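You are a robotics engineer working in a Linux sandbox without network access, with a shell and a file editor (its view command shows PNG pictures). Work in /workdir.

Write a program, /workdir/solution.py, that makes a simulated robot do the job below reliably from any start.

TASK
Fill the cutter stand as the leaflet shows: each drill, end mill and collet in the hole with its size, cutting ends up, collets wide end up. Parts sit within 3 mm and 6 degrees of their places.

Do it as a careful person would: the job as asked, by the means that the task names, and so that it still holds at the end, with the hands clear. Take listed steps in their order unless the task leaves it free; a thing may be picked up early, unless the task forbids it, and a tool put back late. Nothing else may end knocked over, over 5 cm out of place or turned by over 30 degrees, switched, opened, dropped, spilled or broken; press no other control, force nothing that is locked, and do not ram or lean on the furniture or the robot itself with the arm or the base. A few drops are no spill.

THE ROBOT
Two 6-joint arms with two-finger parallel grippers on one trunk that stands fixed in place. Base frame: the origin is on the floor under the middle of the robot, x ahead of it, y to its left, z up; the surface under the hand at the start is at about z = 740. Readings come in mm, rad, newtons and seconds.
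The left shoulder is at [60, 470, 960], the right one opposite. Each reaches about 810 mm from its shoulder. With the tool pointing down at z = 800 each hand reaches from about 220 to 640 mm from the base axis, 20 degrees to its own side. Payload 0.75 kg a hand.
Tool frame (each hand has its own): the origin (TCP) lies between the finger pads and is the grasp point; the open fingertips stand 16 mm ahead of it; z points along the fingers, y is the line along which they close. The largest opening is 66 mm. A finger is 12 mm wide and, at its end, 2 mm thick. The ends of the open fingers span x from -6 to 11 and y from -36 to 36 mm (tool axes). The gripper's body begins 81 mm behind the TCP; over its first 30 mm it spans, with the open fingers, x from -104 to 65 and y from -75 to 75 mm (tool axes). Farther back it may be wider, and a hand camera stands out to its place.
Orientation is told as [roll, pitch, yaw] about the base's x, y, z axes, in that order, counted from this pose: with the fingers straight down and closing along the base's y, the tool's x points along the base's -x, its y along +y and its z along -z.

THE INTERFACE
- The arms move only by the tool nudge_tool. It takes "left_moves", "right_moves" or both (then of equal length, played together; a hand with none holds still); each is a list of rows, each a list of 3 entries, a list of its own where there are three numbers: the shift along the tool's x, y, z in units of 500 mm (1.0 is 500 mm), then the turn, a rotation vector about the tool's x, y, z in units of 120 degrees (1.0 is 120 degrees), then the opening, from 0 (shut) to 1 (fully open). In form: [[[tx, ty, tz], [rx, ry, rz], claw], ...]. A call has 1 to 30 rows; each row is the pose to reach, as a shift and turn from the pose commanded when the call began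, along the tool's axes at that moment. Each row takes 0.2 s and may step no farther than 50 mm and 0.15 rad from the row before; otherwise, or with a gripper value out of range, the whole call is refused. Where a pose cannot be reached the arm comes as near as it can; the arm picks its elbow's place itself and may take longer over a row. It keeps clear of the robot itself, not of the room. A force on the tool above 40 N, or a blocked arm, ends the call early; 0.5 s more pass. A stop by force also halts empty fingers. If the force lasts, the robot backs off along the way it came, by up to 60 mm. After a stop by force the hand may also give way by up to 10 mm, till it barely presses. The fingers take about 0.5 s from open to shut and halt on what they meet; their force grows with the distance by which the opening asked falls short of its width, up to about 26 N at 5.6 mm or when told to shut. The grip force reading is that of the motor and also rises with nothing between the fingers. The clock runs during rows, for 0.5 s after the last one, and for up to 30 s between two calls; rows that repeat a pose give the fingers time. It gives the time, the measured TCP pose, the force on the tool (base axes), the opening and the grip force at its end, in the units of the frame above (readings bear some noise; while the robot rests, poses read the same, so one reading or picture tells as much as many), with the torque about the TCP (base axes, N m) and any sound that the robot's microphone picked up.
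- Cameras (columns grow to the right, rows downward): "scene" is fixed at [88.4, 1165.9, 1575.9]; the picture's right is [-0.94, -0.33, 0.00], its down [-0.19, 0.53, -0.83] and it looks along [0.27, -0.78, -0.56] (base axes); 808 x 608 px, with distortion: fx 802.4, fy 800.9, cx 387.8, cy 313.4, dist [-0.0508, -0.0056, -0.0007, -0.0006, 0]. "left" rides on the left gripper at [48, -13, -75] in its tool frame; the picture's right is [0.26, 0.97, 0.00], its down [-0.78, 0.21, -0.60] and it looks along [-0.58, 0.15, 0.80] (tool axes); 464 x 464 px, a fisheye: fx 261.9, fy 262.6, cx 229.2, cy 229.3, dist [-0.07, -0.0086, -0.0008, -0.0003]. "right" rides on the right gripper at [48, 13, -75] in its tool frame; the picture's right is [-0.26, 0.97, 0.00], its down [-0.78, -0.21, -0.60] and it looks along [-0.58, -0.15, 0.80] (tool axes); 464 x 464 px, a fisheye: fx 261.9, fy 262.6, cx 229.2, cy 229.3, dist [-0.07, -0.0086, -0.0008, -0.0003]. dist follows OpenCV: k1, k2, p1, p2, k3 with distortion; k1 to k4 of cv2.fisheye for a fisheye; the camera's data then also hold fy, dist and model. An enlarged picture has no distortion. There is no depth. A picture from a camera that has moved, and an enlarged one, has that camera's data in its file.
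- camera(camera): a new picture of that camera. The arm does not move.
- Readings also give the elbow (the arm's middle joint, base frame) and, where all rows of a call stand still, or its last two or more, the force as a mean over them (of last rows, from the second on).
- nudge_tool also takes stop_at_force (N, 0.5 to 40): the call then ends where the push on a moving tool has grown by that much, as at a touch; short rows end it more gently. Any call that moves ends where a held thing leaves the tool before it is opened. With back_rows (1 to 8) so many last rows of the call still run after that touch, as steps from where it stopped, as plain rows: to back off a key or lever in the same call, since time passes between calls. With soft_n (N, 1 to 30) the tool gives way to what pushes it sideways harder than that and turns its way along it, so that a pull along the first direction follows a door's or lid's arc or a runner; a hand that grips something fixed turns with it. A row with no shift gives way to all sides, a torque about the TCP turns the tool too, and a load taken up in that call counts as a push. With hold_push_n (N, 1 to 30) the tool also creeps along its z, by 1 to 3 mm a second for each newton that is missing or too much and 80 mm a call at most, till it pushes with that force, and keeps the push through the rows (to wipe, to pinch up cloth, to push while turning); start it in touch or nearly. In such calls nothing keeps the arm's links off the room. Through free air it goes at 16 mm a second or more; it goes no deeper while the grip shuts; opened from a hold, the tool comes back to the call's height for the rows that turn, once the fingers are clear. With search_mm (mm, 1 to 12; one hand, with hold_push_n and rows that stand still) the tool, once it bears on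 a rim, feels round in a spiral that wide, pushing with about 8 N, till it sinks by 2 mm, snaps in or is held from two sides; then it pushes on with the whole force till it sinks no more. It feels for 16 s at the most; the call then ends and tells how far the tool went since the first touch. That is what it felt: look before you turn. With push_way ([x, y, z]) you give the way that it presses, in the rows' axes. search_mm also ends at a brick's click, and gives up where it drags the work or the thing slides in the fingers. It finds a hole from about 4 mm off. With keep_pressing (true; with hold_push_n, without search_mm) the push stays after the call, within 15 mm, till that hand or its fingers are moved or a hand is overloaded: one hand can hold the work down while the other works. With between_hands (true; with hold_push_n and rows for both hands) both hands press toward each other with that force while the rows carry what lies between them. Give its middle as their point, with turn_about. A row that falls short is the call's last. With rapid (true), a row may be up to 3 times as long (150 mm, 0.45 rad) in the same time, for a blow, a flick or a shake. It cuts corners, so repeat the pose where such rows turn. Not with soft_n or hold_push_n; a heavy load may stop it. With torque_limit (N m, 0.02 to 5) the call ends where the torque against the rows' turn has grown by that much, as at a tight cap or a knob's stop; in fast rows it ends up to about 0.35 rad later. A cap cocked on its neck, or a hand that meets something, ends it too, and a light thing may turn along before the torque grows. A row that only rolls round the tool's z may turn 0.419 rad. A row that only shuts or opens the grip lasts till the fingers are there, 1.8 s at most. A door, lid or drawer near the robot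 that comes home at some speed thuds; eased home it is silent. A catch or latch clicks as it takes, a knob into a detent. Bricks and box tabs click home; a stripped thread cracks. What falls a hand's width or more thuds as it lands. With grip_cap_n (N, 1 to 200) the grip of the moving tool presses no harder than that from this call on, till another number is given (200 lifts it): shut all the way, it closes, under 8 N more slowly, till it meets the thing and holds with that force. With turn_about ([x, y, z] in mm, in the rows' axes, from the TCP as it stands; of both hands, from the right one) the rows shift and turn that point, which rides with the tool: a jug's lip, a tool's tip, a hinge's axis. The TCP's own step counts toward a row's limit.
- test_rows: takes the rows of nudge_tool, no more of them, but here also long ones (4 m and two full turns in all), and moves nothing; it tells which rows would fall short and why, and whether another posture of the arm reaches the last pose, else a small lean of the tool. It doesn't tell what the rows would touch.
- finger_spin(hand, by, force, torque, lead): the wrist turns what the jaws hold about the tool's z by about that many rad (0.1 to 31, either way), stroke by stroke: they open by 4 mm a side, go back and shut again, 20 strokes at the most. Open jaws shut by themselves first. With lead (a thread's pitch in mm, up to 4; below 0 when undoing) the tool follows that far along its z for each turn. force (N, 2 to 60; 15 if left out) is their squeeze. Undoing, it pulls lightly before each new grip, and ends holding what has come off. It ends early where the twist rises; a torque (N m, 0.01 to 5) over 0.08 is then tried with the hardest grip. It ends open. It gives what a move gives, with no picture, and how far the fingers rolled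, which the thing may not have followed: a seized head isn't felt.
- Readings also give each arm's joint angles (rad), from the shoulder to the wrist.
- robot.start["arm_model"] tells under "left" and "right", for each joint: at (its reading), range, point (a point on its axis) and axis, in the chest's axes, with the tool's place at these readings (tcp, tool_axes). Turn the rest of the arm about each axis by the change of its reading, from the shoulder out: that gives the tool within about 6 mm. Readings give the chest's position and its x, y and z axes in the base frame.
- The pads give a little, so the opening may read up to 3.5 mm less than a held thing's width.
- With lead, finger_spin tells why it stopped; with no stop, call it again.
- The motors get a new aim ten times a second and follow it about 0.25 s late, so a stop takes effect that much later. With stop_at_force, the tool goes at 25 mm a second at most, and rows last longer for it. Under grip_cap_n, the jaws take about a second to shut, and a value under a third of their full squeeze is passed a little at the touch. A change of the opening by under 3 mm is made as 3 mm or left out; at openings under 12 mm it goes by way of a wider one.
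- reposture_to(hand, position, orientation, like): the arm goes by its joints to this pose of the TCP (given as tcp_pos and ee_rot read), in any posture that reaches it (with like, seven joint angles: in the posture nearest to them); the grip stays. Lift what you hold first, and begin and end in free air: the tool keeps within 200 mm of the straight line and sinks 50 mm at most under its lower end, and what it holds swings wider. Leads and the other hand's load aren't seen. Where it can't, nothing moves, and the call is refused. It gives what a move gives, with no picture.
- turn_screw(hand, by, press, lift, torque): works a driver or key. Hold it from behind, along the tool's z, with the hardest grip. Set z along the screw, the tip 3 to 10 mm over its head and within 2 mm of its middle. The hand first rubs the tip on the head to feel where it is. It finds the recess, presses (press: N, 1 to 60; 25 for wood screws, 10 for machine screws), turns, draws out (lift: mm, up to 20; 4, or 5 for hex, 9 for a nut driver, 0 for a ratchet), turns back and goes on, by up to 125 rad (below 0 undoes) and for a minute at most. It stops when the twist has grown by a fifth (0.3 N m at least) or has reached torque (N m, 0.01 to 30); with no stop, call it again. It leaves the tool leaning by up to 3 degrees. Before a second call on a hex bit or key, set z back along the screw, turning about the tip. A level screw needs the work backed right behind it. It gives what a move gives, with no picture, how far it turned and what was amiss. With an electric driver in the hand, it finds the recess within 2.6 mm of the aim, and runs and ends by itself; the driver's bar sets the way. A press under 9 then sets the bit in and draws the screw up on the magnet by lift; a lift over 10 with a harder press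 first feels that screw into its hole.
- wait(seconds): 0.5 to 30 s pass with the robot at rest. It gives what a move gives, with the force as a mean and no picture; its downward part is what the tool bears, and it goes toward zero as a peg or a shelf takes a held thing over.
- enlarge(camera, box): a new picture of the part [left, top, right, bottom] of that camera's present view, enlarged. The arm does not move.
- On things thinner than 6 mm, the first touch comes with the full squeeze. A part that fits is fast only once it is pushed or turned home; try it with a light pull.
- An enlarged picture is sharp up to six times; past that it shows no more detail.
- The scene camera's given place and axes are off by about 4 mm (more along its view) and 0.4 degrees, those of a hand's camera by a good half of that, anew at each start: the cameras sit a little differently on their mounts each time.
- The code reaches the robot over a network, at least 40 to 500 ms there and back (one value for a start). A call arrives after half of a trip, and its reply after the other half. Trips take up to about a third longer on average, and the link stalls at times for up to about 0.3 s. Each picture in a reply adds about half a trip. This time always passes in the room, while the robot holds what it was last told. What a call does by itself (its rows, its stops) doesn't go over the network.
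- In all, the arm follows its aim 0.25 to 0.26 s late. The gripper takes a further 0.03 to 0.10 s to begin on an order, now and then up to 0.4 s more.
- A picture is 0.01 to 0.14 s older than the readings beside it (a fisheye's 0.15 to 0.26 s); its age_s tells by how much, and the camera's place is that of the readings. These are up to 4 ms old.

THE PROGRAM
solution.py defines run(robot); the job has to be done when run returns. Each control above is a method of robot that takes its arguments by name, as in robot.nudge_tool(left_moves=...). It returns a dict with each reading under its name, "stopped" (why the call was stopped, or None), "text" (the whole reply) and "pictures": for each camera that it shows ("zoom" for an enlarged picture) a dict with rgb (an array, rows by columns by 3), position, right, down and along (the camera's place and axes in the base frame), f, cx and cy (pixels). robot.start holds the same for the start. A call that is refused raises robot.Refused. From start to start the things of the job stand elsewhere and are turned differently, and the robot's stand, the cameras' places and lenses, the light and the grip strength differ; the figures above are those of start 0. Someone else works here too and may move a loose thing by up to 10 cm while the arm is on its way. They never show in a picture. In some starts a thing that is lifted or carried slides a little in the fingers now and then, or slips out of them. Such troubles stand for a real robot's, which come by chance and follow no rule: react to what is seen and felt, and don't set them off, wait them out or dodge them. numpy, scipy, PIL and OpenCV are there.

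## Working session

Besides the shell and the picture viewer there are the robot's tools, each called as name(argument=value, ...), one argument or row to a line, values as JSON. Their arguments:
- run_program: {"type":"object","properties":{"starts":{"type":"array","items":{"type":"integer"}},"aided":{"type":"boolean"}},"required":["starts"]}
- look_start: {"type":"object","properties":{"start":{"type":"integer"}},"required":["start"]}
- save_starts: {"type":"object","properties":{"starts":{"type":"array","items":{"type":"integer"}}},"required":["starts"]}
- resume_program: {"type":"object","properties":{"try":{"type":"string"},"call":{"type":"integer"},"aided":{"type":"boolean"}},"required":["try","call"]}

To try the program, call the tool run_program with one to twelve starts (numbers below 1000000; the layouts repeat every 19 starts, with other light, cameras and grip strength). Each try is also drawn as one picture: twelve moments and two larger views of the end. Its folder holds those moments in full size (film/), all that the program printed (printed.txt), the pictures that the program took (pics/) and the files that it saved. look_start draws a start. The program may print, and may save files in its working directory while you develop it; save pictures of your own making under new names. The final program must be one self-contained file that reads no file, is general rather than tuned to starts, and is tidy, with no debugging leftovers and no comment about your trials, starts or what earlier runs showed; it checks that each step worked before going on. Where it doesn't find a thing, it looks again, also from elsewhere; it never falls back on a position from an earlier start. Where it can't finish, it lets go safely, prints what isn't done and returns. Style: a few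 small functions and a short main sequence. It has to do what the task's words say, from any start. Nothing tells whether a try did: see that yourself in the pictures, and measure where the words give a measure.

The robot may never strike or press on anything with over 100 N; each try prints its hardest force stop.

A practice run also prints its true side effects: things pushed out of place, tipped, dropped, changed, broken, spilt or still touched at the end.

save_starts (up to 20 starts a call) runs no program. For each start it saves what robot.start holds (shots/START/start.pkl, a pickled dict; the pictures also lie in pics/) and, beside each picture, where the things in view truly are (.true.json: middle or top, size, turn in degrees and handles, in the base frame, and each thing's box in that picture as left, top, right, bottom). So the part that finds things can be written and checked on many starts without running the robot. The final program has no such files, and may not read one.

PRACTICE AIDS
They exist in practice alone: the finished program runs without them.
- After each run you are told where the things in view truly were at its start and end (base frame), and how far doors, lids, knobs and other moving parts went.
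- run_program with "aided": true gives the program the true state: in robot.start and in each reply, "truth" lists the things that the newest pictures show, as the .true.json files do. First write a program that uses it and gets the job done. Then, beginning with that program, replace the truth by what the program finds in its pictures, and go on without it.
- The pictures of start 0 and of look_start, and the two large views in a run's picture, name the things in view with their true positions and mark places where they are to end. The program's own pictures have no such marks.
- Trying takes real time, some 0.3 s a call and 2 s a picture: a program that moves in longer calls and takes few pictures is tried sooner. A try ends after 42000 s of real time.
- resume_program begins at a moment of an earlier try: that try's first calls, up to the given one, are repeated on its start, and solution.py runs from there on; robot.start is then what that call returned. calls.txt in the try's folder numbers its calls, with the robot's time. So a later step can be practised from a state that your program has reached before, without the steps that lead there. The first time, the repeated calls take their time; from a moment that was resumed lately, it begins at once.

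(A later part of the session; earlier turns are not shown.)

```bash
cd /workdir; cat src/40_arm.py src/50_plan.py
```

```text
# ---------------------------------------------------------------- an arm

# Spread of an arm's errors: shoulder shift and turn, joint zeros, joint flex, camera shift and turn.
ERROR_SPREAD = np.array([20, 20, 5, 0.004, 0.004, 0.05] + [1e-6, 0.02, 0.02, 0.04, 0.04, 0.04]
                        + [1e-6, 0.001, 0.002, 0.006, 0.006, 0.006] + [2.5, 2.5, 3.5, 0.004, 0.004, 0.004])
# How a joint trails its command: by its load (rad per N m), by friction (rad, and more under load), by chance.
SAG = np.array([0, 2.55, 2.45, 12.5, 6.7, 0]) / 1000
FRICTION = np.array([5.3, 3.2, 3.2, 3.6, 3.1, 4.5]) / 1000
FRICTION_BY_LOAD = 0.0011
JITTER = np.array([1.8, 2.2, 3.4, 4.5, 3.0, 4.5]) / 1000


class Arm:
    """One arm with its camera. Poses are true ones in the stand's frame, by a model fitted on the labels."""

    def __init__(self, robot, side, parts):
        self.robot, self.side, self.parts, self.reply = robot, side, parts, robot.start
        self.sign = 1 if side == "left" else -1
        model = robot.start["arm_model"][side]
        points = np.array([model["point"][i] for i in (1, 3, 5)] + [model["tcp"]])
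        self.links = np.linalg.norm(np.diff(points, axis=0), axis=1)
        self.shoulder = pose(np.eye(3), points[0] + np.round(robot.start["chest position"]))
        self.base = np.eye(4)
        self.errors = np.zeros(len(ERROR_SPREAD))
        self.mount, self.tint, self.sightings = None, None, []
        self.opening, self.friction, self.doubt = MAX_OPENING, FRICTION, np.eye(12) * 0.001**2
        self.guess_command()
        self.other, self.stops = None, []  # the other arm, and the poses at which this one was stopped
        self.held, self.grasp = None, None  # the part in the fingers and its ends in the tool's frame

    # What the readings mean

    def reading(self, name):
        return self.reply[f"{self.side}_{name}"]

    def read_pose(self):
        R = Rotation.from_euler("xyz", self.reading("ee_rot")).as_matrix()
        return pose(R @ facing(0, 0), self.reading("tcp_pos"))

    def joints(self):
        return backward(self.links, inverse(self.shoulder) @ self.read_pose())

    def root(self, errors):
        return self.base @ self.shoulder @ pose(turn(errors[3:6]), errors[:3])

    def tool(self, q=None, errors=None):
        """Where the tool truly is at these joint readings."""
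        q = self.joints() if q is None else q
        e = self.errors if errors is None else errors
        return self.root(e) @ forward(self.links, q + e[6:12] + e[12:18] * weight_torque(q))

    def inward(self, T):
        """The level direction from a pose to the shoulder."""
        return unit((self.root(self.errors) - T)[:3, 3] * [1, 1, 0])

    def eye(self, errors=None):
        """The camera's pose in the tool's frame."""
        e = self.errors if errors is None else errors
        return self.mount @ pose(turn(e[21:24]), e[18:21])

    def solve(self, T):
        """The joint readings at which the tool truly has this pose."""
        q = backward(self.links, inverse(self.root(self.errors)) @ T) - self.errors[6:12]
        return q - self.errors[12:18] * weight_torque(q)

    def refit(self):
        """Fit the arm's errors to all labels that its camera has seen."""
        q = np.array([s[0] for s in self.sightings])
        which = np.concatenate([[i] * len(s[1]) for i, s in enumerate(self.sightings)])
        places, rays = (np.vstack([s[k] for s in self.sightings]) for k in (1, 2))

        def misfit(x):
            errors = x * ERROR_SPREAD
            cameras = inverse(self.tool(q, errors) @ self.eye(errors))[which]
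            miss = np.cross(rays, apply(cameras, places[:, None])[:, 0]).ravel() / 0.5
            return np.append(miss / (1 + miss**2 / 4) ** 0.25, x)

        self.errors = least_squares(misfit, self.errors / ERROR_SPREAD, method="lm", xtol=1e-4).x * ERROR_SPREAD

    # Looking

    def look(self):
        """A picture from the hand at rest."""
        self.reply = self.robot.wait(seconds=0.5)
        return self.view_of(self.robot.camera(camera=self.side)["pictures"][self.side])

    def zoom(self, points, least=80):
        """An enlarged picture of some points in the room."""
        lens = self.robot.start["pictures"][self.side]
        uv = project(lens, apply(inverse(self.tool() @ self.eye()), points))
        half = np.clip(np.ptp(uv, axis=0).max() / 2, least / 2, 150)
        middle = np.clip((uv.min(0) + uv.max(0)) / 2, half, np.array(lens["rgb"].shape[1::-1]) - half)
        box = [int(v) for v in (*(middle - half), *(middle + half))]
        return self.view_of(self.robot.enlarge(camera=self.side, box=box)["pictures"]["zoom"])

    def view_of(self, picture):
        if self.mount is None:
            self.mount = inverse(self.read_pose()) @ camera_pose(picture)
        q = backward(self.links, inverse(self.shoulder) @ camera_pose(picture) @ inverse(self.mount))
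        view = View(picture, self.tool(q) @ self.eye())
        self.tint = mat_tint(view.rgb, self.tint)
        view.q, view.tool, view.opening, view.tint = q, self.tool(q), self.reading("finger_gap"), self.tint
        return view

    def learn(self, view, reaches=(3,), least=3):
        """Improve the model with the labels in a view; tells whether there were enough."""
        known, errors = self.sightings, self.errors
        for reach in reaches:
            places, seen = find_labels(view, reach)
            if len(places) < least:
                self.sightings, self.errors = known, errors
                break
            self.sightings = known + [(view.q, places, unit(apply(inverse(view.place), seen)))]
            self.refit()
            view.place = self.tool(view.q) @ self.eye()
        return self.sightings is not known

    # Free room

    def balls(self, opening=None):
        hand = hand_balls(self.sign, round(self.opening if opening is None else opening))
        return hand if self.held is None else np.vstack([hand, rod_balls(self.grasp, self.held.radius)])

    def obstacles(self, but=None):
        """The parts that lie or stand about, as rods."""
        return [(p.ends, p.radius) for p in self.parts
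                if p.ends is not None and p not in (but, self.held, self.other.held)]

    def clearance(self, T, balls, but=None):
        """The least gap between balls that ride on the poses T and the scenery, the plinth and the parts."""
        p = apply(T, balls[:, :3])
        gaps = [scenery_distance(p), box_distance(apply(self.shoulder @ inverse(self.root(self.errors)), p), PLINTH)]
        gaps += [rod_distance(p, *rod) for rod in self.obstacles(but)]
        return (np.min(gaps, axis=0) - balls[:, 3]).min(-1)

    def gap_to_other(self, T, balls):
        theirs, place = self.other.balls(), self.other.tool()
        if np.linalg.norm(T[..., :3, 3] - place[:3, 3], axis=-1).min() > 450:
            return np.full(T.shape[:-2], np.inf)
        theirs = np.c_[apply(place, theirs[:, :3]), theirs[:, 3]]
        return ball_gap(apply(T, balls[:, :3]), balls[:, 3], theirs).min(-1)

    def leeway(self, q):
        T, balls = self.tool(q), self.balls()
        return np.minimum(self.clearance(T, balls), self.gap_to_other(T, balls))

    def is_free(self, start, end, margin):
        """Whether the way by the joints keeps the margin, or near its ends nearly as much room as they have."""
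        far = np.linalg.norm(np.diff(self.tool(np.array([start, end]))[:, :3, 3], axis=0))
        far += 150 * np.abs(end - start).max()
        share = np.linspace(0, 1, int(far / 20) + 4)
        gaps = self.leeway(start + share[:, None] * (end - start))
        needed = np.minimum(gaps[0] - 1 + 0.08 * far * share, gaps[-1] - 1 + 0.08 * far * (1 - share))
        return (gaps >= np.minimum(needed, margin)).all()

    def route(self, T, margin):
        """The shortest free way to a pose, as joint readings, by way of raised poses where need be; or None."""
        def raised(T):
            q = self.solve(np.array([shifted(T, up * EZ + far * self.inward(T)) for up, far in (
                (0, 0), (50, 0), (50, 20), (40, 70), (110, 30), (100, 140), (190, 80), (230, 170))]))
            return [q[0], *q[1:][(joint_room(q[1:]) > 0) & (self.leeway(q[1:]) > margin)]]

        outs, ins = raised(self.tool()), raised(T)
        free_outs = [q for q in outs if q is outs[0] or self.is_free(outs[0], q, margin)]
        free_ins = [q for q in ins if q is ins[0] or self.is_free(q, ins[0], margin)]
        ways = [np.array([outs[0], a, b, ins[0]]) for a in free_outs for b in free_ins]
        ways.sort(key=lambda way: np.linalg.norm(np.diff(way, axis=0), axis=1).sum())
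        return next((list(way[1:]) for way in ways if self.is_free(way[1], way[2], margin)), None)

    # Moving

    def aim(self, q, way=0):
        """The command that holds the joints at these readings, or brings them there if they come that way."""
        torque = weight_torque(q)
        return q - SAG * torque + way * (self.friction + FRICTION_BY_LOAD * np.abs(torque))

    def guess_command(self):
        """Take the present command, which is never told, from the readings; later moves will refine it."""
        self.command = self.aim(self.joints())
        spread = jacobian(self.links, self.command) * 0.01
        self.doubt[:6], self.doubt[:, :6] = 0, 0
        self.doubt[:6, :6] = spread @ spread.T

    def send(self, commands):
        """Run rows of joint commands; a call that stops early raises Trouble."""
        for first in range(0, len(commands), 30):
            chunk = np.array(commands[first:first + 30])
            steps = inverse(forward(self.links, self.command)) @ forward(self.links, chunk)
            rows = [[(T[:3, 3] / 500).tolist(), (np.degrees(turn_of(T[:3, :3])) / 120).tolist(),
                     float(self.opening / MAX_OPENING)] for T in steps]
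            self.reply = self.other.reply = self.robot.nudge_tool(**{f"{self.side}_moves": rows})
            self.command = chunk[-1]
            if self.reply["stopped"] or "out of reach" in self.reply["text"]:
                self.guess_command()
                self.stops.append(self.tool())
                raise Trouble(f"the {self.side} arm stopped: {self.reply['stopped'] or 'out of reach'}")

    def follow(self, path, in_air=True):
        """Bring the joint readings along a path, leading each joint by what its friction holds back."""
        start = here = self.joints()
        if joint_room(np.array(path)).min() < min(-0.12, joint_room(start) - 0.02):
            raise Trouble(f"the {self.side} arm cannot take that way")
        way, commands = np.zeros(6), []
        for q in path:
            moves = np.abs(q - here) > 0.0004
            way = np.where(moves, np.sign(q - here), way)
            if not commands:
                commands.append(self.aim(here, way))
            here = np.where(moves, q, here)
            commands.append(self.aim(here, way))
        self.send(self.in_small_steps(commands + commands[-1:] * 2 + [self.aim(here)]))
        if in_air:
            self.learn_lag(way * ((here - start) * way > 0.006), self.joints() - here)

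    def in_small_steps(self, commands):
        rows = [self.command]
        for q in commands:
            step = inverse(forward(self.links, rows[-1])) @ forward(self.links, q)
            count = max(np.linalg.norm(step[:3, 3]) / 42, np.linalg.norm(turn_of(step[:3, :3])) / 0.125)
            rows += list(np.linspace(rows[-1], q, int(count) + 2)[1:])
        return rows[1:]

    def learn_lag(self, way, missed):
        """Kalman update of the commanded pose and of the joints' friction, from how a move fell out."""
        telling = way != 0
        H = np.c_[inverse(jacobian(self.links, self.command)), -np.diag(way)][telling]
        self.doubt[:6, :6] += np.eye(6) * 0.0001**2
        gain = self.doubt @ H.T @ inverse(H @ self.doubt @ H.T + np.diag(JITTER[telling] ** 2))
        change = gain @ missed[telling]
        self.doubt -= gain @ H @ self.doubt
        self.friction = self.friction + change[6:]
        self.command = backward(self.links, pose(turn(change[3:6]), 1000 * change[:3]) @ forward(self.links, self.command))

    def swing(self, stops):
        """Go through some joint readings, starting and stopping gently."""
        path = [self.joints()]
        for end in stops:
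            start = path[-1]
            poses = forward(self.links, np.linspace(start, end, 9))
            length = np.linalg.norm(np.diff(poses[:, :3, 3], axis=0), axis=1).sum()
            if np.abs(end - start).max() > 0.004:
                count = int(max(length / 26, np.abs(end - start).max() / 0.085)) + 3
                share = 0.5 - 0.5 * np.cos(np.linspace(0, np.pi, count + 1)[1:])
                path += list(start + share[:, None] * (end - start))
        if len(path) > 1:
            self.follow(path[1:])

    def go(self, T, margin=22.0):
        """Go to a pose, keeping clear of everything known."""
        way = self.route(T, margin) or self.route(T, margin / 2)
        if way is None:
            raise Trouble(f"the {self.side} arm finds no free way")
        self.swing(way)

    def slide(self, T, step=6.0, in_air=True):
        """Go to a pose along a straight line."""
        start = self.tool()
        length = np.linalg.norm((T - start)[:3, 3]) + 150 * np.linalg.norm(turn_of(T[:3, :3] @ start[:3, :3].T))
        count = int(length / step) + 2
        self.follow(self.solve(between(start, T, np.arange(1, count + 1) / count)), in_air)

    def stir(self, start, end, point):
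        """Press on from one pose to another while the command circles, to shake a carried point free of friction."""
        q, row = self.solve(between(start, end, np.linspace(0, 1, 18))), np.arange(18)
        moves = (apply(self.tool(q[0] + 1e-4 * np.eye(3, 6)), point) - apply(self.tool(q[0]), point)) / 1e-4
        radius = 5.5 * np.minimum.reduce([(row + 1) / 2, (17 - row) / 3, np.ones(18)])
        circle = radius[:, None] * (turn(EZ, 0.4 * np.pi * row) @ EX) @ inverse(moves) @ np.eye(3, 6)
        self.send(self.in_small_steps(self.aim(q + circle, np.sign(q[-1] - q[0]) * [0, 0.4, 0, 1, 1, 1])))

    def grip(self, opening):
        self.opening = float(np.clip(opening, 0, MAX_OPENING))
        self.send([self.command] * 4)

    def rest_joints(self):
        return backward(self.links, pose(facing(0, 0), [270, 0, 90]))

    def park(self):
        self.go(self.tool(self.rest_joints()))


# ---------------------------------------------------------------- choosing grasps and poses

def grasp_of(part, reach, lean, ahead=5.0):
    """A part's ends in the tool's frame: held `reach` from its foot, the fingers leaning toward the foot."""
    axis = -np.array([np.cos(np.radians(lean)), 0, np.sin(np.radians(lean))])
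    return part.lying(ahead * EZ - reach * axis, axis)


def frame_of(ends, side):
    x = axis_of(ends)
    z = unit(np.cross(x, side))
    return pose(np.array([x, np.cross(z, x), z]).T, ends[0])


def holding(ends, grasp, spin):
    """The tool poses at which a part so grasped has these ends; spin (degrees) turns the hand round it."""
    axis = axis_of(ends)
    side = EY if abs(axis[2]) > 0.9 else np.cross(EZ, axis)
    return frame_of(ends, side) @ pose(turn(EX, np.radians(spin)), np.zeros(3)) @ inverse(frame_of(grasp, EY))


def rating(arm, stages, opening, enough, but=None):
    """Above 0 where the arm can take all the poses of a move; 1 with room to spare in joints and around."""
    score = np.min([joint_room(arm.solve(T)) for T in stages], axis=0) / 0.2
    fit = np.flatnonzero(score > 0)
    if len(fit):
        balls = hand_balls(arm.sign, round(opening))
        gap = np.min([arm.clearance(T[fit], balls, but) for T in stages], axis=0) / enough - 0.15
        score[fit] = np.minimum(np.minimum(score[fit], gap), 1) + 0.05 * np.clip(np.minimum(score[fit], gap), 0, 2)
    for stop in arm.stops:
        score[(score > 0) & (np.abs(stages[0] - stop)[:, :3] < [0.2, 0.2, 0.2, 45]).all((1, 2))] *= 0.5
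    return score


def pick_opening(part):
    return 2 * part.radius + 13


def release_opening(part):
    return 2 * part.radius + (8 if part.kind == COLLET else 11)


def pick_pose(arm, part, grasp, but=None):
    """The best pose for taking a part with this grasp, and its rating."""
    upright = abs(axis_of(part.ends)[2]) > 0.9
    spin = np.arange(-120, 121, 10.0) if upright else np.arange(-30, 31, 5.0)
    T = holding(part.ends, grasp, spin)
    score = rating(arm, [T, shifted(T, 15 * EZ), shifted(T, 40 * EZ)], pick_opening(part), 4.0, but or part)
    score -= np.abs(spin) * (0.0005 if upright else 0.008)
    return T[score.argmax()], score.max()


def put_pose(arm, part, grasp, ends):
    """The best pose for standing a part so grasped at these ends, and its rating."""
    spin = np.arange(-90, 91, 5.0)
    T = holding(ends, grasp, spin)
    stages = [T, shifted(T, (HOLE_DEPTH[part.kind] + 14) * EZ), drawn_back(T, 35)]
    score = rating(arm, stages, release_opening(part), 4.0 if part.kind == COLLET else 8.0, part)
    score -= np.abs(spin) * 0.001
    return T[score.argmax()], score.max()


def grasps(part):
    """Grasps with which a part can be stood in its hole."""
    if part.kind == COLLET:
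        return [grasp_of(part, 31, 90 - tilt) for tilt in (10, 20, 30, 40, 50)]
    reaches = (44, 50, 56, 62, 70) if part.kind == DRILL else part.length - np.array([7, 12, 18])
    return [grasp_of(part, reach, lean) for reach in reaches for lean in (24, 28, 32, 36, 42)]


def passing_grasps(part):
    """Grasps near a cutter's foot that leave room for the other hand."""
    return [grasp_of(part, part.length / 2 + along, lean, 8.0)
            for along in (-3, -1, 1, 3) for lean in (0, -10, -20, -30)]


def hand_gaps(giver, taker, grasp, turns):
    """The room between the two hands on one part, for each turn (degrees) of the taker round it."""
    T = holding(giver.grasp, grasp, turns)
    balls = hand_balls(taker.sign, round(pick_opening(giver.held)))
    theirs = hand_balls(giver.sign, round(release_opening(giver.held)))
    stages = T, drawn_back(T, 20), shifted(T, 20 * EZ)
    return np.min([ball_gap(apply(P, balls[:, :3]), balls[:, 3], theirs).min(-1) for P in stages], axis=0)


def meeting(giver, taker, grasp):
    """The giver's pose, and the taker's as seen from the giver, for handing a part over low above the mat."""
    spin = np.arange(0, 360, 15.0)
    offers = holding(giver.grasp, grasp, spin)
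    gaps = np.clip(hand_gaps(giver, taker, grasp, spin) / 8 - 0.2, -1, 1)
    middle = np.clip((giver.root(giver.errors) + taker.root(taker.errors))[1, 3] / 2, -100, 100)
    yaw, tilt, roll, x, y, z = choices(giver.sign * np.arange(-110, -19, 15), np.arange(30, 91, 15),
                                       np.arange(-120, 121, 20), [-120], middle + np.array([-60, 0]), [140, 190])
    G = pose(facing(yaw, tilt, roll), np.c_[x, y, z])
    T = G[:, None] @ offers[gaps > 0]
    rooms = [np.minimum(joint_room(arm.solve(P)), joint_room(arm.solve(drawn_back(P, 60))))
             for arm, P in ((giver, G[:, None]), (taker, T))]
    score = np.minimum(np.minimum(*rooms) / 0.3, gaps[gaps > 0]) - (np.abs(roll) / 600 + z / 500)[:, None]
    for i, k in zip(*np.unravel_index(np.argsort(-score, axis=None)[:300], score.shape)):
        if min(rooms[0][i, 0], rooms[1][i, k]) > 0 and all(
                arm.clearance(np.array([P, drawn_back(P, 60)]), arm.balls()).min() > 28
                for arm, P in ((giver, G[i]), (taker, T[i, k]))):
            return G[i], offers[gaps > 0][k]
    raise Trouble("the hands cannot meet")
```

```bash
cd /workdir; cat src/45_outline.py src/58_checks.py src/55_setup.py
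```

```text
# ---------------------------------------------------------------- a cutter in the fingers

def edge_strength(profiles, step):
    """How sharply the colour changes along each profile (rows by samples by colours), from 0 to 1."""
    slope = np.linalg.norm(np.gradient(profiles, axis=1), axis=2) / step
    return slope / (slope + 6)


def straight_edges(view, line, side, across, pixel):
    """The straight edges beside a line of points: each one's offsets at the line's ends, and its strength."""
    step = across[1] - across[0]
    strip = view.sample(line[:, None] + across[:, None] * side)
    strength = edge_strength(strip.reshape(len(line) // 5, 5, -1, 3).mean(1), step / pixel)
    share, slants = np.linspace(-0.5, 0.5, len(strength)), np.arange(-0.8, 0.8, step / np.ptp(across) * 2) * np.ptp(across) / 2
    votes = np.mean([np.interp(across + s * slants[:, None], across, row, 0, 0) for s, row in zip(share, strength)], 0)
    peaks = np.argwhere(votes[1:-1, 1:-1] == cv2.dilate(votes, np.ones((9, 5)))[1:-1, 1:-1]) + 1
    edges = []
    for i, j in peaks[np.argsort(-votes[tuple(peaks.T)])[:12]]:
        middle = across[j] + step * vertex(*votes[i, j - 1:j + 2])
        slant = slants[i] + step * vertex(*votes[i - 1:i + 2, j])
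        edges.append((middle + slant * share[[0, -1]], votes[i, j]))
    return edges


def rim_points(eye, ends, radius, angles):
    """Points on a foot's rim; the angles (degrees) count from its side toward the eye."""
    axis = axis_of(ends)
    side = unit(np.cross(axis, eye - ends[0]))
    angles = np.radians(angles)[:, None]
    return ends[0] + (radius - 0.15) * (np.cos(angles) * np.cross(side, axis) + np.sin(angles) * side)


class ShankFit:
    """Finds a held cutter in the tool's frame, from its shank's outline and from where it was thought to be."""

    def __init__(self, part, ends, spread):
        self.prior, self.radius, self.spread = ends, part.radius, np.array(spread)
        self.slimming = 0.3 if part.kind == DRILL else -0.9  # pixels by which its outline looks too narrow
        self.reach = (5 * EZ - ends[0]) @ axis_of(ends)
        self.x = np.zeros(5)  # in spreads: shift and lean across the pads; shift, swivel and slide along them
        self.cues = {}

    def ends(self, x=None):
        across, lean, shift, swivel, slide = (self.x if x is None else x) * self.spread
        axis = axis_of(self.prior)
        pivot, normal = self.prior[0] + self.reach * axis, np.cross(axis, EY)
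        R = turn(swivel * EY + lean * normal)
        return (self.prior + slide * axis - pivot) @ R.T + pivot + across * EY + shift * normal

    def misfit(self, x):
        return np.concatenate([x[:3], x[3:] / (1 + x[3:] ** 2 / 4) ** 0.25] + [cue(x) for cue in self.cues.values()])

    def add(self, name, cue):
        self.cues[name] = cue
        self.x = least_squares(self.misfit, self.x, method="lm").x

    def use_sides(self, view, stretch, leeway):
        """Take in the two sides along a stretch of the shank, sought within leeway (mm); tells the weaker one's strength."""
        eye, ends = view.place[:3, 3], self.ends()
        axis = axis_of(ends)
        side = unit(np.cross(axis, eye - ends[0]))
        line = ends[0] + np.linspace(*stretch, 100)[:, None] * axis
        pixel = 1 / np.linalg.norm(view.pixels(line[50] + side) - view.pixels(line[50]))

        def offsets(x):
            ends = self.ends(x)
            normal = unit(np.cross(axis_of(ends), eye - ends[0]))
            toward = np.cross(normal, axis_of(ends))
            sine = self.radius / ((eye - ends[0]) @ toward)
            planes = [normal * np.sqrt(1 - sine**2) + sign * sine * toward for sign in (-1, 1)]
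            return np.concatenate([(eye - line[[2, -3]]) @ n / (side @ n) for n in planes])

        def errors(expected, seen):
            """How far the middle line is off at its two ends, and the width and its taper."""
            weights = np.array([[1.25, 0, -0.5, 1], [0, 1.25, -0.5, -1], [1.25, 0, 0.5, -1], [0, 1.25, 0.5, 1]])
            return (expected - seen) @ weights / pixel - [0, 0, self.slimming, 0]

        across = np.arange(-leeway, leeway, 0.4 * pixel)
        left, right = (straight_edges(view, line, side, across + sign * self.radius, pixel) for sign in (-1, 1))
        pairs = np.array([np.append(a, b) for a, _ in left for b, _ in right])
        strengths = np.array([(a, b) for _, a in left for _, b in right])
        choice = (-np.inf,)
        for swivel in range(-12, 13, 3) if not self.cues else [0]:
            x = self.x + [0, 0, 0, swivel, 0]
            slopes = np.array([errors(offsets(x + d), 0) - errors(offsets(x - d), 0) for d in np.eye(5) / 2])
            misses = errors(offsets(x), pairs)
            doubts = (misses @ inverse(np.eye(4) + 3 * slopes.T @ slopes) * misses).sum(1)
            worth = strengths.sum(1) - 0.04 * doubts - 0.2 * (swivel != 0)
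            choice = max(choice, (worth.max(), worth.argmax(), swivel))
        self.x[3] += choice[2]
        self.add("sides", lambda x: errors(offsets(x), pairs[choice[1]]))
        return strengths[choice[1]].min()

    def scan(self, view, angle, start, stop):
        """The foot's rim about an angle, moved along the shank pixel by half pixel: its points and the edges there."""
        axis = axis_of(self.ends())
        rim = rim_points(view.place[:3, 3], self.ends(), self.radius, angle + np.linspace(-62, 62, 25))
        pixel = 1 / np.linalg.norm(view.pixels(rim[12] + axis) - view.pixels(rim[12]))
        points = rim[:, None] + np.arange(start, stop, -0.5 * pixel)[:, None] * axis
        return points[12], view.sample(points), pixel

    def add_foot(self, view, angle, point, pixel):
        eye, axis = view.place[:3, 3], axis_of(self.ends())
        ray = unit(point - eye)
        normal = unit(axis - (axis @ ray) * ray) / (0.1 + 0.3 * pixel)
        self.add("foot", lambda x: (rim_points(eye, self.ends(x), self.radius, [angle]) - eye) @ normal)

    def use_outer_rim(self, view, leeway):
        """Take in where the foot stands out against the mat, sought within leeway (mm); tells how sharply."""
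        ends = self.ends()
        angle = 0 if (view.place[:3, 3] - ends[0]) @ axis_of(ends) > 0 else 180
        points, colours, pixel = self.scan(view, angle, leeway, -leeway)
        strength = edge_strength(colours, 0.5).mean(0)
        best = (strength - 0.15 * np.linspace(-1, 1, len(points)) ** 2).argmax()
        self.add_foot(view, angle, points[best], pixel)
        return strength[best]

    def use_first_rim(self, view, inside):
        """Take in the first edge met along the plain shank, from `inside` the foot on; tells whether there is one."""
        points, colours, pixel = self.scan(view, 0, inside, -14)
        colours = cv2.GaussianBlur(colours, (0, 0), sigmaX=2.5, sigmaY=1.5)
        slope = np.median(np.linalg.norm(np.gradient(colours, axis=1), axis=2), 0)
        grain = max(np.median(slope[:len(slope) // 2]), 0.12)
        needed = np.minimum(5 + 0.6 * np.abs(np.linspace(inside, -14, len(slope))), 10)
        edges = np.flatnonzero(view.shows(points) & (slope > needed * grain))
        if len(edges):
            self.add_foot(view, 0, points[edges[0] + slope[edges[0]:edges[0] + 8].argmax()], pixel)
        return len(edges) > 0


# ---------------------------------------------------------------- checks

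IN_HAND_SPREAD = [1.2, 0.015, 1.3, 0.035, 1.5]


def fits_gap(arm, part, slack=2.5):
    return abs(arm.reading("finger_gap") + 1.2 - 2 * part.radius) < (3.0 if part.kind == COLLET else slack)


def check_place(arm, part, T):
    """From above the pose T for taking a part, see that it is still there, and just where."""
    view = arm.look()
    if part.kind == COLLET:
        found = find_bores(view, part.ends[1], 12, 0.5)
        if found and identify_collet(arm, found[0][0]) is part:
            return
    else:
        fit = ShankFit(part, apply(inverse(T), part.ends), [2, 0.02, 0.7, 0.01, 2])
        if fit.use_sides(view.told_in(T), (2, 25), 5) > 0.45 and fit.use_outer_rim(view.told_in(T), 7) > 0.55:
            part.ends = apply(T, fit.ends())
            return
    part.lose()
    raise Trouble(f"the {part} is not where it was")


def check_held(arm):
    if not fits_gap(arm, arm.held):
        raise Trouble(f"the {arm.held} has left the fingers")


def shank_view(arm):
    """A close picture of the held cutter's shank, told in the tool's frame."""
    shank = apply(arm.tool(), arm.grasp[0] + np.outer([-8, 30], axis_of(arm.grasp)))
    view = arm.zoom(box_round(shank, arm.held.radius + 4))
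    return view.told_in(view.tool)


def measure_shank(view, part, grasp):
    """A held cutter's ends in the tool's frame; None if its shank is not made out."""
    fit = ShankFit(part, grasp, IN_HAND_SPREAD)
    length = min(30, fit.reach - 9)
    fit.use_sides(view, (length / 3, length), 4.5)
    for leeway in (2.5, 1.2):
        if not fit.use_first_rim(view, 0.65 * length):
            return None
        strength = fit.use_sides(view, (2, length), leeway)
    return fit.ends() if strength > 0.35 else None


def check_grasp(arm):
    """See that the part is still held, and measure how a cutter lies in the fingers; if in doubt, from elsewhere too."""
    for shift in ([-6, 0, 14], [6, 0, 14], None):
        arm.learn(arm.look(), least=2)
        check_held(arm)
        if arm.held.kind == COLLET:
            return
        before, ends = arm.grasp, measure_shank(shank_view(arm), arm.held, arm.grasp)
        if ends is not None:
            arm.grasp = ends
        if shift is None or ends is not None and np.linalg.norm(ends[0] - before[0]) < 3.5:
            return
        arm.slide(shifted(arm.tool(), shift))


def has_swivelled(arm):
    """Whether a cutter that should be part way into its hole has turned in the fingers instead."""
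    if arm.held.kind == COLLET:
        return False
    fit = ShankFit(arm.held, arm.grasp, IN_HAND_SPREAD)
    fit.use_sides(shank_view(arm), (15, min(35, fit.reach - 7)), 4.5)
    return axis_of(fit.ends()) @ axis_of(arm.grasp) < np.cos(0.18)


def is_seated(arm, part):
    """Whether the hand's camera shows a part standing in its hole."""
    view, home = arm.look(), part.home()
    if part.kind == COLLET:
        return bool(find_bores(arm.zoom(box_round(home[1:], 17), 40), home[1], 4, 0.35))
    if part.kind == MILL:
        flutes = np.linspace(home[1] - 13 * EZ, home[1] - 3 * EZ, 10)[:, None] + np.outer(np.linspace(-2, 2, 9), EY)
        return metal(view, flutes)[1].mean() > 0.4
    fit = ShankFit(part, apply(inverse(view.tool), [part.hole, home[1]]), [0.8, 0.015, 0.8, 0.015, 0.1])
    return fit.use_sides(view.told_in(view.tool), (2, 40), 2.5) > 0.64


# ---------------------------------------------------------------- getting to know the place

def locate_board(robot, arms):
    """Move the arms out of the view and find the board in the scene camera's picture."""
    for arm in arms:
        arm.swing([arm.rest_joints()])
    for _ in range(3):
        picture = robot.camera(camera="scene")["pictures"]["scene"]
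        stand, score = find_board(View(picture, camera_pose(picture)))
        if score > 0.4:
            for arm in arms:
                arm.base = inverse(stand)
            return
    raise Trouble("the board is not to be seen")


def label_views(arm, count):
    """Poses that look at the stand from postures as unlike each other as can be."""
    yaw, tilt, roll, y, height = choices(np.arange(-70, 71, 20), [-20, 0, 20, 40], [-30, 0, 30], [-70, 0, 70], [120, 180])
    R = facing(yaw, tilt, roll)
    sight = R @ [0.05, 0, 1]
    T = pose(R, np.c_[0 * y - 20, y, 0 * y + 36] + sight / np.minimum(sight[:, 2:], -0.3) * height[:, None])
    q = arm.solve(T)
    fit = (joint_room(q) > 0.15) & (T[:, 0, 3] < 20) & (np.abs(q[:, 3]) < 1.7) & (np.abs(q[:, 5]) < 2.2)
    fit[fit] = arm.clearance(T[fit], arm.balls()) > 45
    plain = np.abs(tilt - 10) + np.abs(roll) + 0.3 * np.abs(yaw) + 0.1 * np.abs(y) - 0.2 * height
    T, q, chosen = T[fit], q[fit], [plain[fit].argmin()]
    while len(chosen) < count:
        chosen.append(np.linalg.norm((q[:, None] - q[chosen]) * [2, 2, 1, 1, 1, 0.7], axis=2).min(1).argmax())
    return T[chosen]


def calibrate(arm):
    """Learn from the stand's labels where the hand truly is when the motors tell a pose."""
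    for T in label_views(arm, 14):
        arm.go(T, margin=40)
        view = arm.look()
        if not (len(arm.sightings) > 2 and arm.learn(view, (8, 3), 5)):
            arm.learn(view, (32, 8, 3), 6)
        if len(arm.sightings) == 9:
            return
    if len(arm.sightings) < 6:
        raise Trouble(f"the {arm.side} hand cannot read the stand's labels")
```

```bash
cd /workdir; cat src/60_steps.py src/70_main.py
```

```text
# ---------------------------------------------------------------- handling a part

# Where to aim beside a hole's middle, try after try: along the fingers and across them
ASIDES = [(0, 0), (0, 0), (1.3, 0), (-1.3, 0), (0, 1.2), (0, -1.2), (2.5, 0), (-2.5, 0)]
PUSH_DRIFT = 0.7  # how far the soft arm strays outward as it goes down


def close_on(arm, part):
    """Shut the fingers on a part and check by their gap that they have it."""
    arm.grip(0)
    if not fits_gap(arm, part, 3.0 if arm.other.held is part else 1.2):
        gap = arm.reading("finger_gap")
        arm.grip(pick_opening(part))
        arm.slide(drawn_back(arm.tool(), 45))
        if arm.other.held is not part:
            part.lose()
        raise Trouble(f"the fingers shut to {gap} mm on the {part}")
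    arm.held, arm.grasp = part, apply(inverse(arm.tool()), part.ends) * [1, 0, 1]


def let_go(arm, back=35):
    """Open the fingers and draw them off the part."""
    part, arm.held = arm.held, None
    arm.grip(release_opening(part))
    arm.slide(drawn_back(arm.tool(), back))


def take(arm, part, grasp):
    """Pick a part up from where it lies or stands."""
    arm.other.park()
    arm.grip(pick_opening(part))
    T = pick_pose(arm, part, grasp)[0]
    arm.go(shifted(T, 35 * EZ))
    check_place(arm, part, T)
    T, score = pick_pose(arm, part, grasp)
    if score < -0.1:
        raise Trouble(f"there is no room to take the {part}")
    arm.slide(shifted(T, 12 * EZ))
    arm.slide(T, 4)
    close_on(arm, part)
    part.taken_from = part.ends
    arm.slide(shifted(T, 40 * EZ), in_air=False)
    check_held(arm)


def hand_over(giver, taker):
    """Pass a cutter from one hand to the other."""
    part = giver.held
    turns = np.arange(0, 360, 30.0)
    grasp = max(grasps(part), key=lambda g: min(put_pose(taker, part, g, part.home())[1],
                                                hand_gaps(giver, taker, g, turns).max() / 8))
    G, offer = meeting(giver, taker, grasp)
    giver.go(G)
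    check_grasp(giver)
    T = giver.tool() @ offer
    taker.grip(pick_opening(part))
    taker.go(drawn_back(T, 45))
    check_held(giver)
    taker.slide(drawn_back(T, 15))
    taker.slide(T, 4)
    part.ends = apply(giver.tool(), giver.grasp)
    close_on(taker, part)
    let_go(giver, 55)
    check_held(taker)
    giver.park()


def sink(arm, T, slack):
    """Lower the held part to a pose, stirring it where it catches; tells whether it got within slack of it."""
    def lag():
        return apply(arm.tool() - T, arm.grasp[0])[2]

    arm.slide(T, 2.5, in_air=False)
    if lag() > slack:
        arm.stir(shifted(T, 2 * EZ), shifted(T, -2 * EZ), arm.grasp[0])
    check_held(arm)
    return lag() < slack


def enter_hole(arm, mouth):
    """From the pose with the part's foot in its hole's mouth, get it 11 mm in; tells whether it went."""
    arm.slide(shifted(mouth, 5 * EZ), 3)
    return sink(arm, shifted(mouth, -6 * EZ), 2.3) and sink(arm, shifted(mouth, -11 * EZ), 4)


def reachable_put(arm, ends):
    T, score = put_pose(arm, arm.held, arm.grasp, ends)
    if score < -0.1:
        raise Trouble(f"the {arm.held} cannot be stood up as it is held")
    return T


def insert(arm):
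    """Stand the held part in its hole."""
    part = arm.held
    above = HOLE_DEPTH[part.kind] * EZ
    arm.other.park()
    arm.go(shifted(reachable_put(arm, part.home()), above + 12 * EZ))
    for attempt, (along, across) in enumerate(ASIDES):
        check_grasp(arm)
        H = reachable_put(arm, part.home())
        aside = (along * np.cross(H[:3, 1], EZ) + across * H[:3, 1]) * (2 if part.kind == COLLET else 1)
        mouth = shifted(H, above + aside + PUSH_DRIFT * arm.inward(H))
        if enter_hole(arm, mouth) and (attempt > 3 or not has_swivelled(arm)):
            break
        arm.slide(shifted(mouth, 12 * EZ), 4, in_air=False)
    else:
        raise Trouble(f"the {part} does not go into its hole")
    if part.kind != COLLET:
        sink(arm, shifted(H, 3 * EZ), 8)
    part.ends = part.home()
    let_go(arm)
    part.seated = is_seated(arm, part)
    if not part.seated:
        arm.slide(shifted(arm.tool(), 20 * EZ))
        part.seated = is_seated(arm, part)
    if not part.seated:
        part.lose()
        raise Trouble(f"the {part} does not stand in its hole")


def set_down(arm, ends):
    """Stand or lay the held part down at these ends."""
    part = arm.held
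    T = pick_pose(arm, Part(part.kind, part.size, ends), arm.grasp, part)[0]
    arm.go(shifted(T, 25 * EZ))
    check_held(arm)
    arm.slide(shifted(T, -1.0 * EZ), 3, in_air=False)
    part.ends = ends
    let_go(arm)


def relay_spot(giver, part):
    """Where on the bare mat a hand can best stand its collet, so that it can be brought home from there."""
    def worth(ends):
        moved = Part(part.kind, part.size, ends)
        room = min([rod_distance(ends.mean(0), *rod) for rod in giver.obstacles(part)] + [99])
        onward = best_way([giver, giver.other], moved, grasps(part), part)[0]
        return min(pick_pose(giver, moved, giver.grasp, part)[1], room / 45, onward)

    spots = [part.lying(np.array([x, y, 0.0]), EZ) for x in (-120, -150) for y in range(-150, 121, 45)]
    return max(spots, key=worth)


def best_way(arms, part, options, but):
    """The best rating, arm and grasp for bringing a part home with one hand."""
    ways = [(min(pick_pose(arm, part, g, but)[1], put_pose(arm, but, g, part.home())[1]), arm, g)
            for arm in arms for g in options]
    return max(ways, key=lambda way: way[0])


def best_pick(arms, part):
    """The best rating, arm and grasp for picking a part up to pass it on."""
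    options = grasps(part) if part.kind == COLLET else passing_grasps(part)
    return max(((pick_pose(arm, part, g)[1], arm, g) for arm in arms for g in options), key=lambda way: way[0])


def fetch(arms, part):
    """Pick a part up: with the hand that can bring it home, else with one that can pass it on."""
    way = best_way(arms, part, grasps(part), part)
    givers = [arm for arm in arms if part.kind == COLLET
              or max(put_pose(arm.other, part, g, part.home())[1] for g in grasps(part)) > 0]
    if way[0] < 0.3 and givers:
        way = max(way, best_pick(givers, part), key=lambda way: way[0])
    score, arm, grasp = way
    if score > 0:
        take(arm, part, grasp)
        return
    near = [p for p in arm.parts if p.kind == COLLET and p is not part and p.ends is not None and not p.seated
            and rod_distance(p.ends[1], part.ends, part.radius) < 60]
    if not near:
        raise Trouble(f"no hand can take the {part}")
    persist(step_aside, arms, min(near, key=lambda p: rod_distance(p.ends[1], part.ends, part.radius)))


def holder(arms, part):
    return next((arm for arm in arms if arm.held is part), None)


def step_home(arms, part):
    """Do what brings a part nearer to its hole; tells whether it is there."""
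    arm = holder(arms, part)
    if arm is None:
        (find_again if part.ends is None else fetch)(arms, part)
    elif put_pose(arm, part, arm.grasp, part.home())[1] > 0.1:
        insert(arm)
    elif part.kind == COLLET:
        set_down(arm, relay_spot(arm, part))
    else:
        hand_over(arm, arm.other)
    return part.seated


def step_aside(arms, part):
    """Do what brings a collet out of the way; tells whether it is there."""
    arm = holder(arms, part)
    if arm:
        set_down(arm, relay_spot(arm, part))
    elif part.ends is None:
        find_again(arms, part)
    else:
        _, taker, grasp = best_pick(arms, part)
        take(taker, part, grasp)
    return arm is not None


def recover(arms):
    """After a step has failed: note what has left the fingers, and lift the hands clear."""
    for arm in arms:
        arm.reply = arm.robot.wait(seconds=0.5)
        if arm.held and not fits_gap(arm, arm.held, 3.0):
            part, arm.held = arm.held, None
            if arm.other.held is not part:
                part.ends = apply(arm.tool(), arm.grasp)
                part.lose()
    for arm in sorted(arms, key=lambda a: a.held is not None):
        if arm.leeway(arm.joints()) < 8:
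            arm.slide(shifted(arm.tool(), 35 * EZ) if arm.held else drawn_back(arm.tool(), 40), in_air=False)


def persist(step, arms, part):
    """Repeat a step till it tells that it is done; after too many troubles, put the part back and give up."""
    troubles = 0
    for _ in range(20):
        try:
            if troubles > 5 or step(arms, part):
                break
        except Trouble as trouble:
            print(f"Trouble: {trouble}")
            troubles += 1
            with contextlib.suppress(Trouble):
                recover(arms)
    if holder(arms, part):
        set_down(holder(arms, part), part.taken_from)


# ---------------------------------------------------------------- the job

ORDER = ([(DRILL, size) for size in (9, 8, 7, 6, 12, 11, 10)] + [(MILL, size) for size in range(16, 5, -2)]
         + [(COLLET, size) for size in range(6, 17, 2)])


def behind_stand(part):
    """Whether a part is a collet that the cutters would shut in, once they stand."""
    return part.kind == COLLET and part.ends is not None and part.ends[0, 0] > 0 and abs(part.ends[0, 1]) < 175


def fill_stand(robot, arms, parts):
    locate_board(robot, arms)
    for arm in arms:
        calibrate(arm)
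        arm.park()
    search(arms, parts, SPOTS)
    for part in filter(behind_stand, parts):
        persist(step_aside, arms, part)
    for part in parts:
        persist(step_home, arms, part)


def run(robot):
    parts = [Part(*name) for name in ORDER]
    left, right = arms = [Arm(robot, side, parts) for side in ("left", "right")]
    left.other, right.other = right, left
    try:
        fill_stand(robot, arms, parts)
    except (Trouble, robot.Refused) as trouble:
        print(f"Giving up: {trouble}")
    for arm in arms:
        with contextlib.suppress(Trouble, robot.Refused):
            arm.park()
    missing = [str(part) for part in parts if not part.seated]
    print(f"Not in the stand: {', '.join(missing)}" if missing else "All parts stand in their holes.")
```

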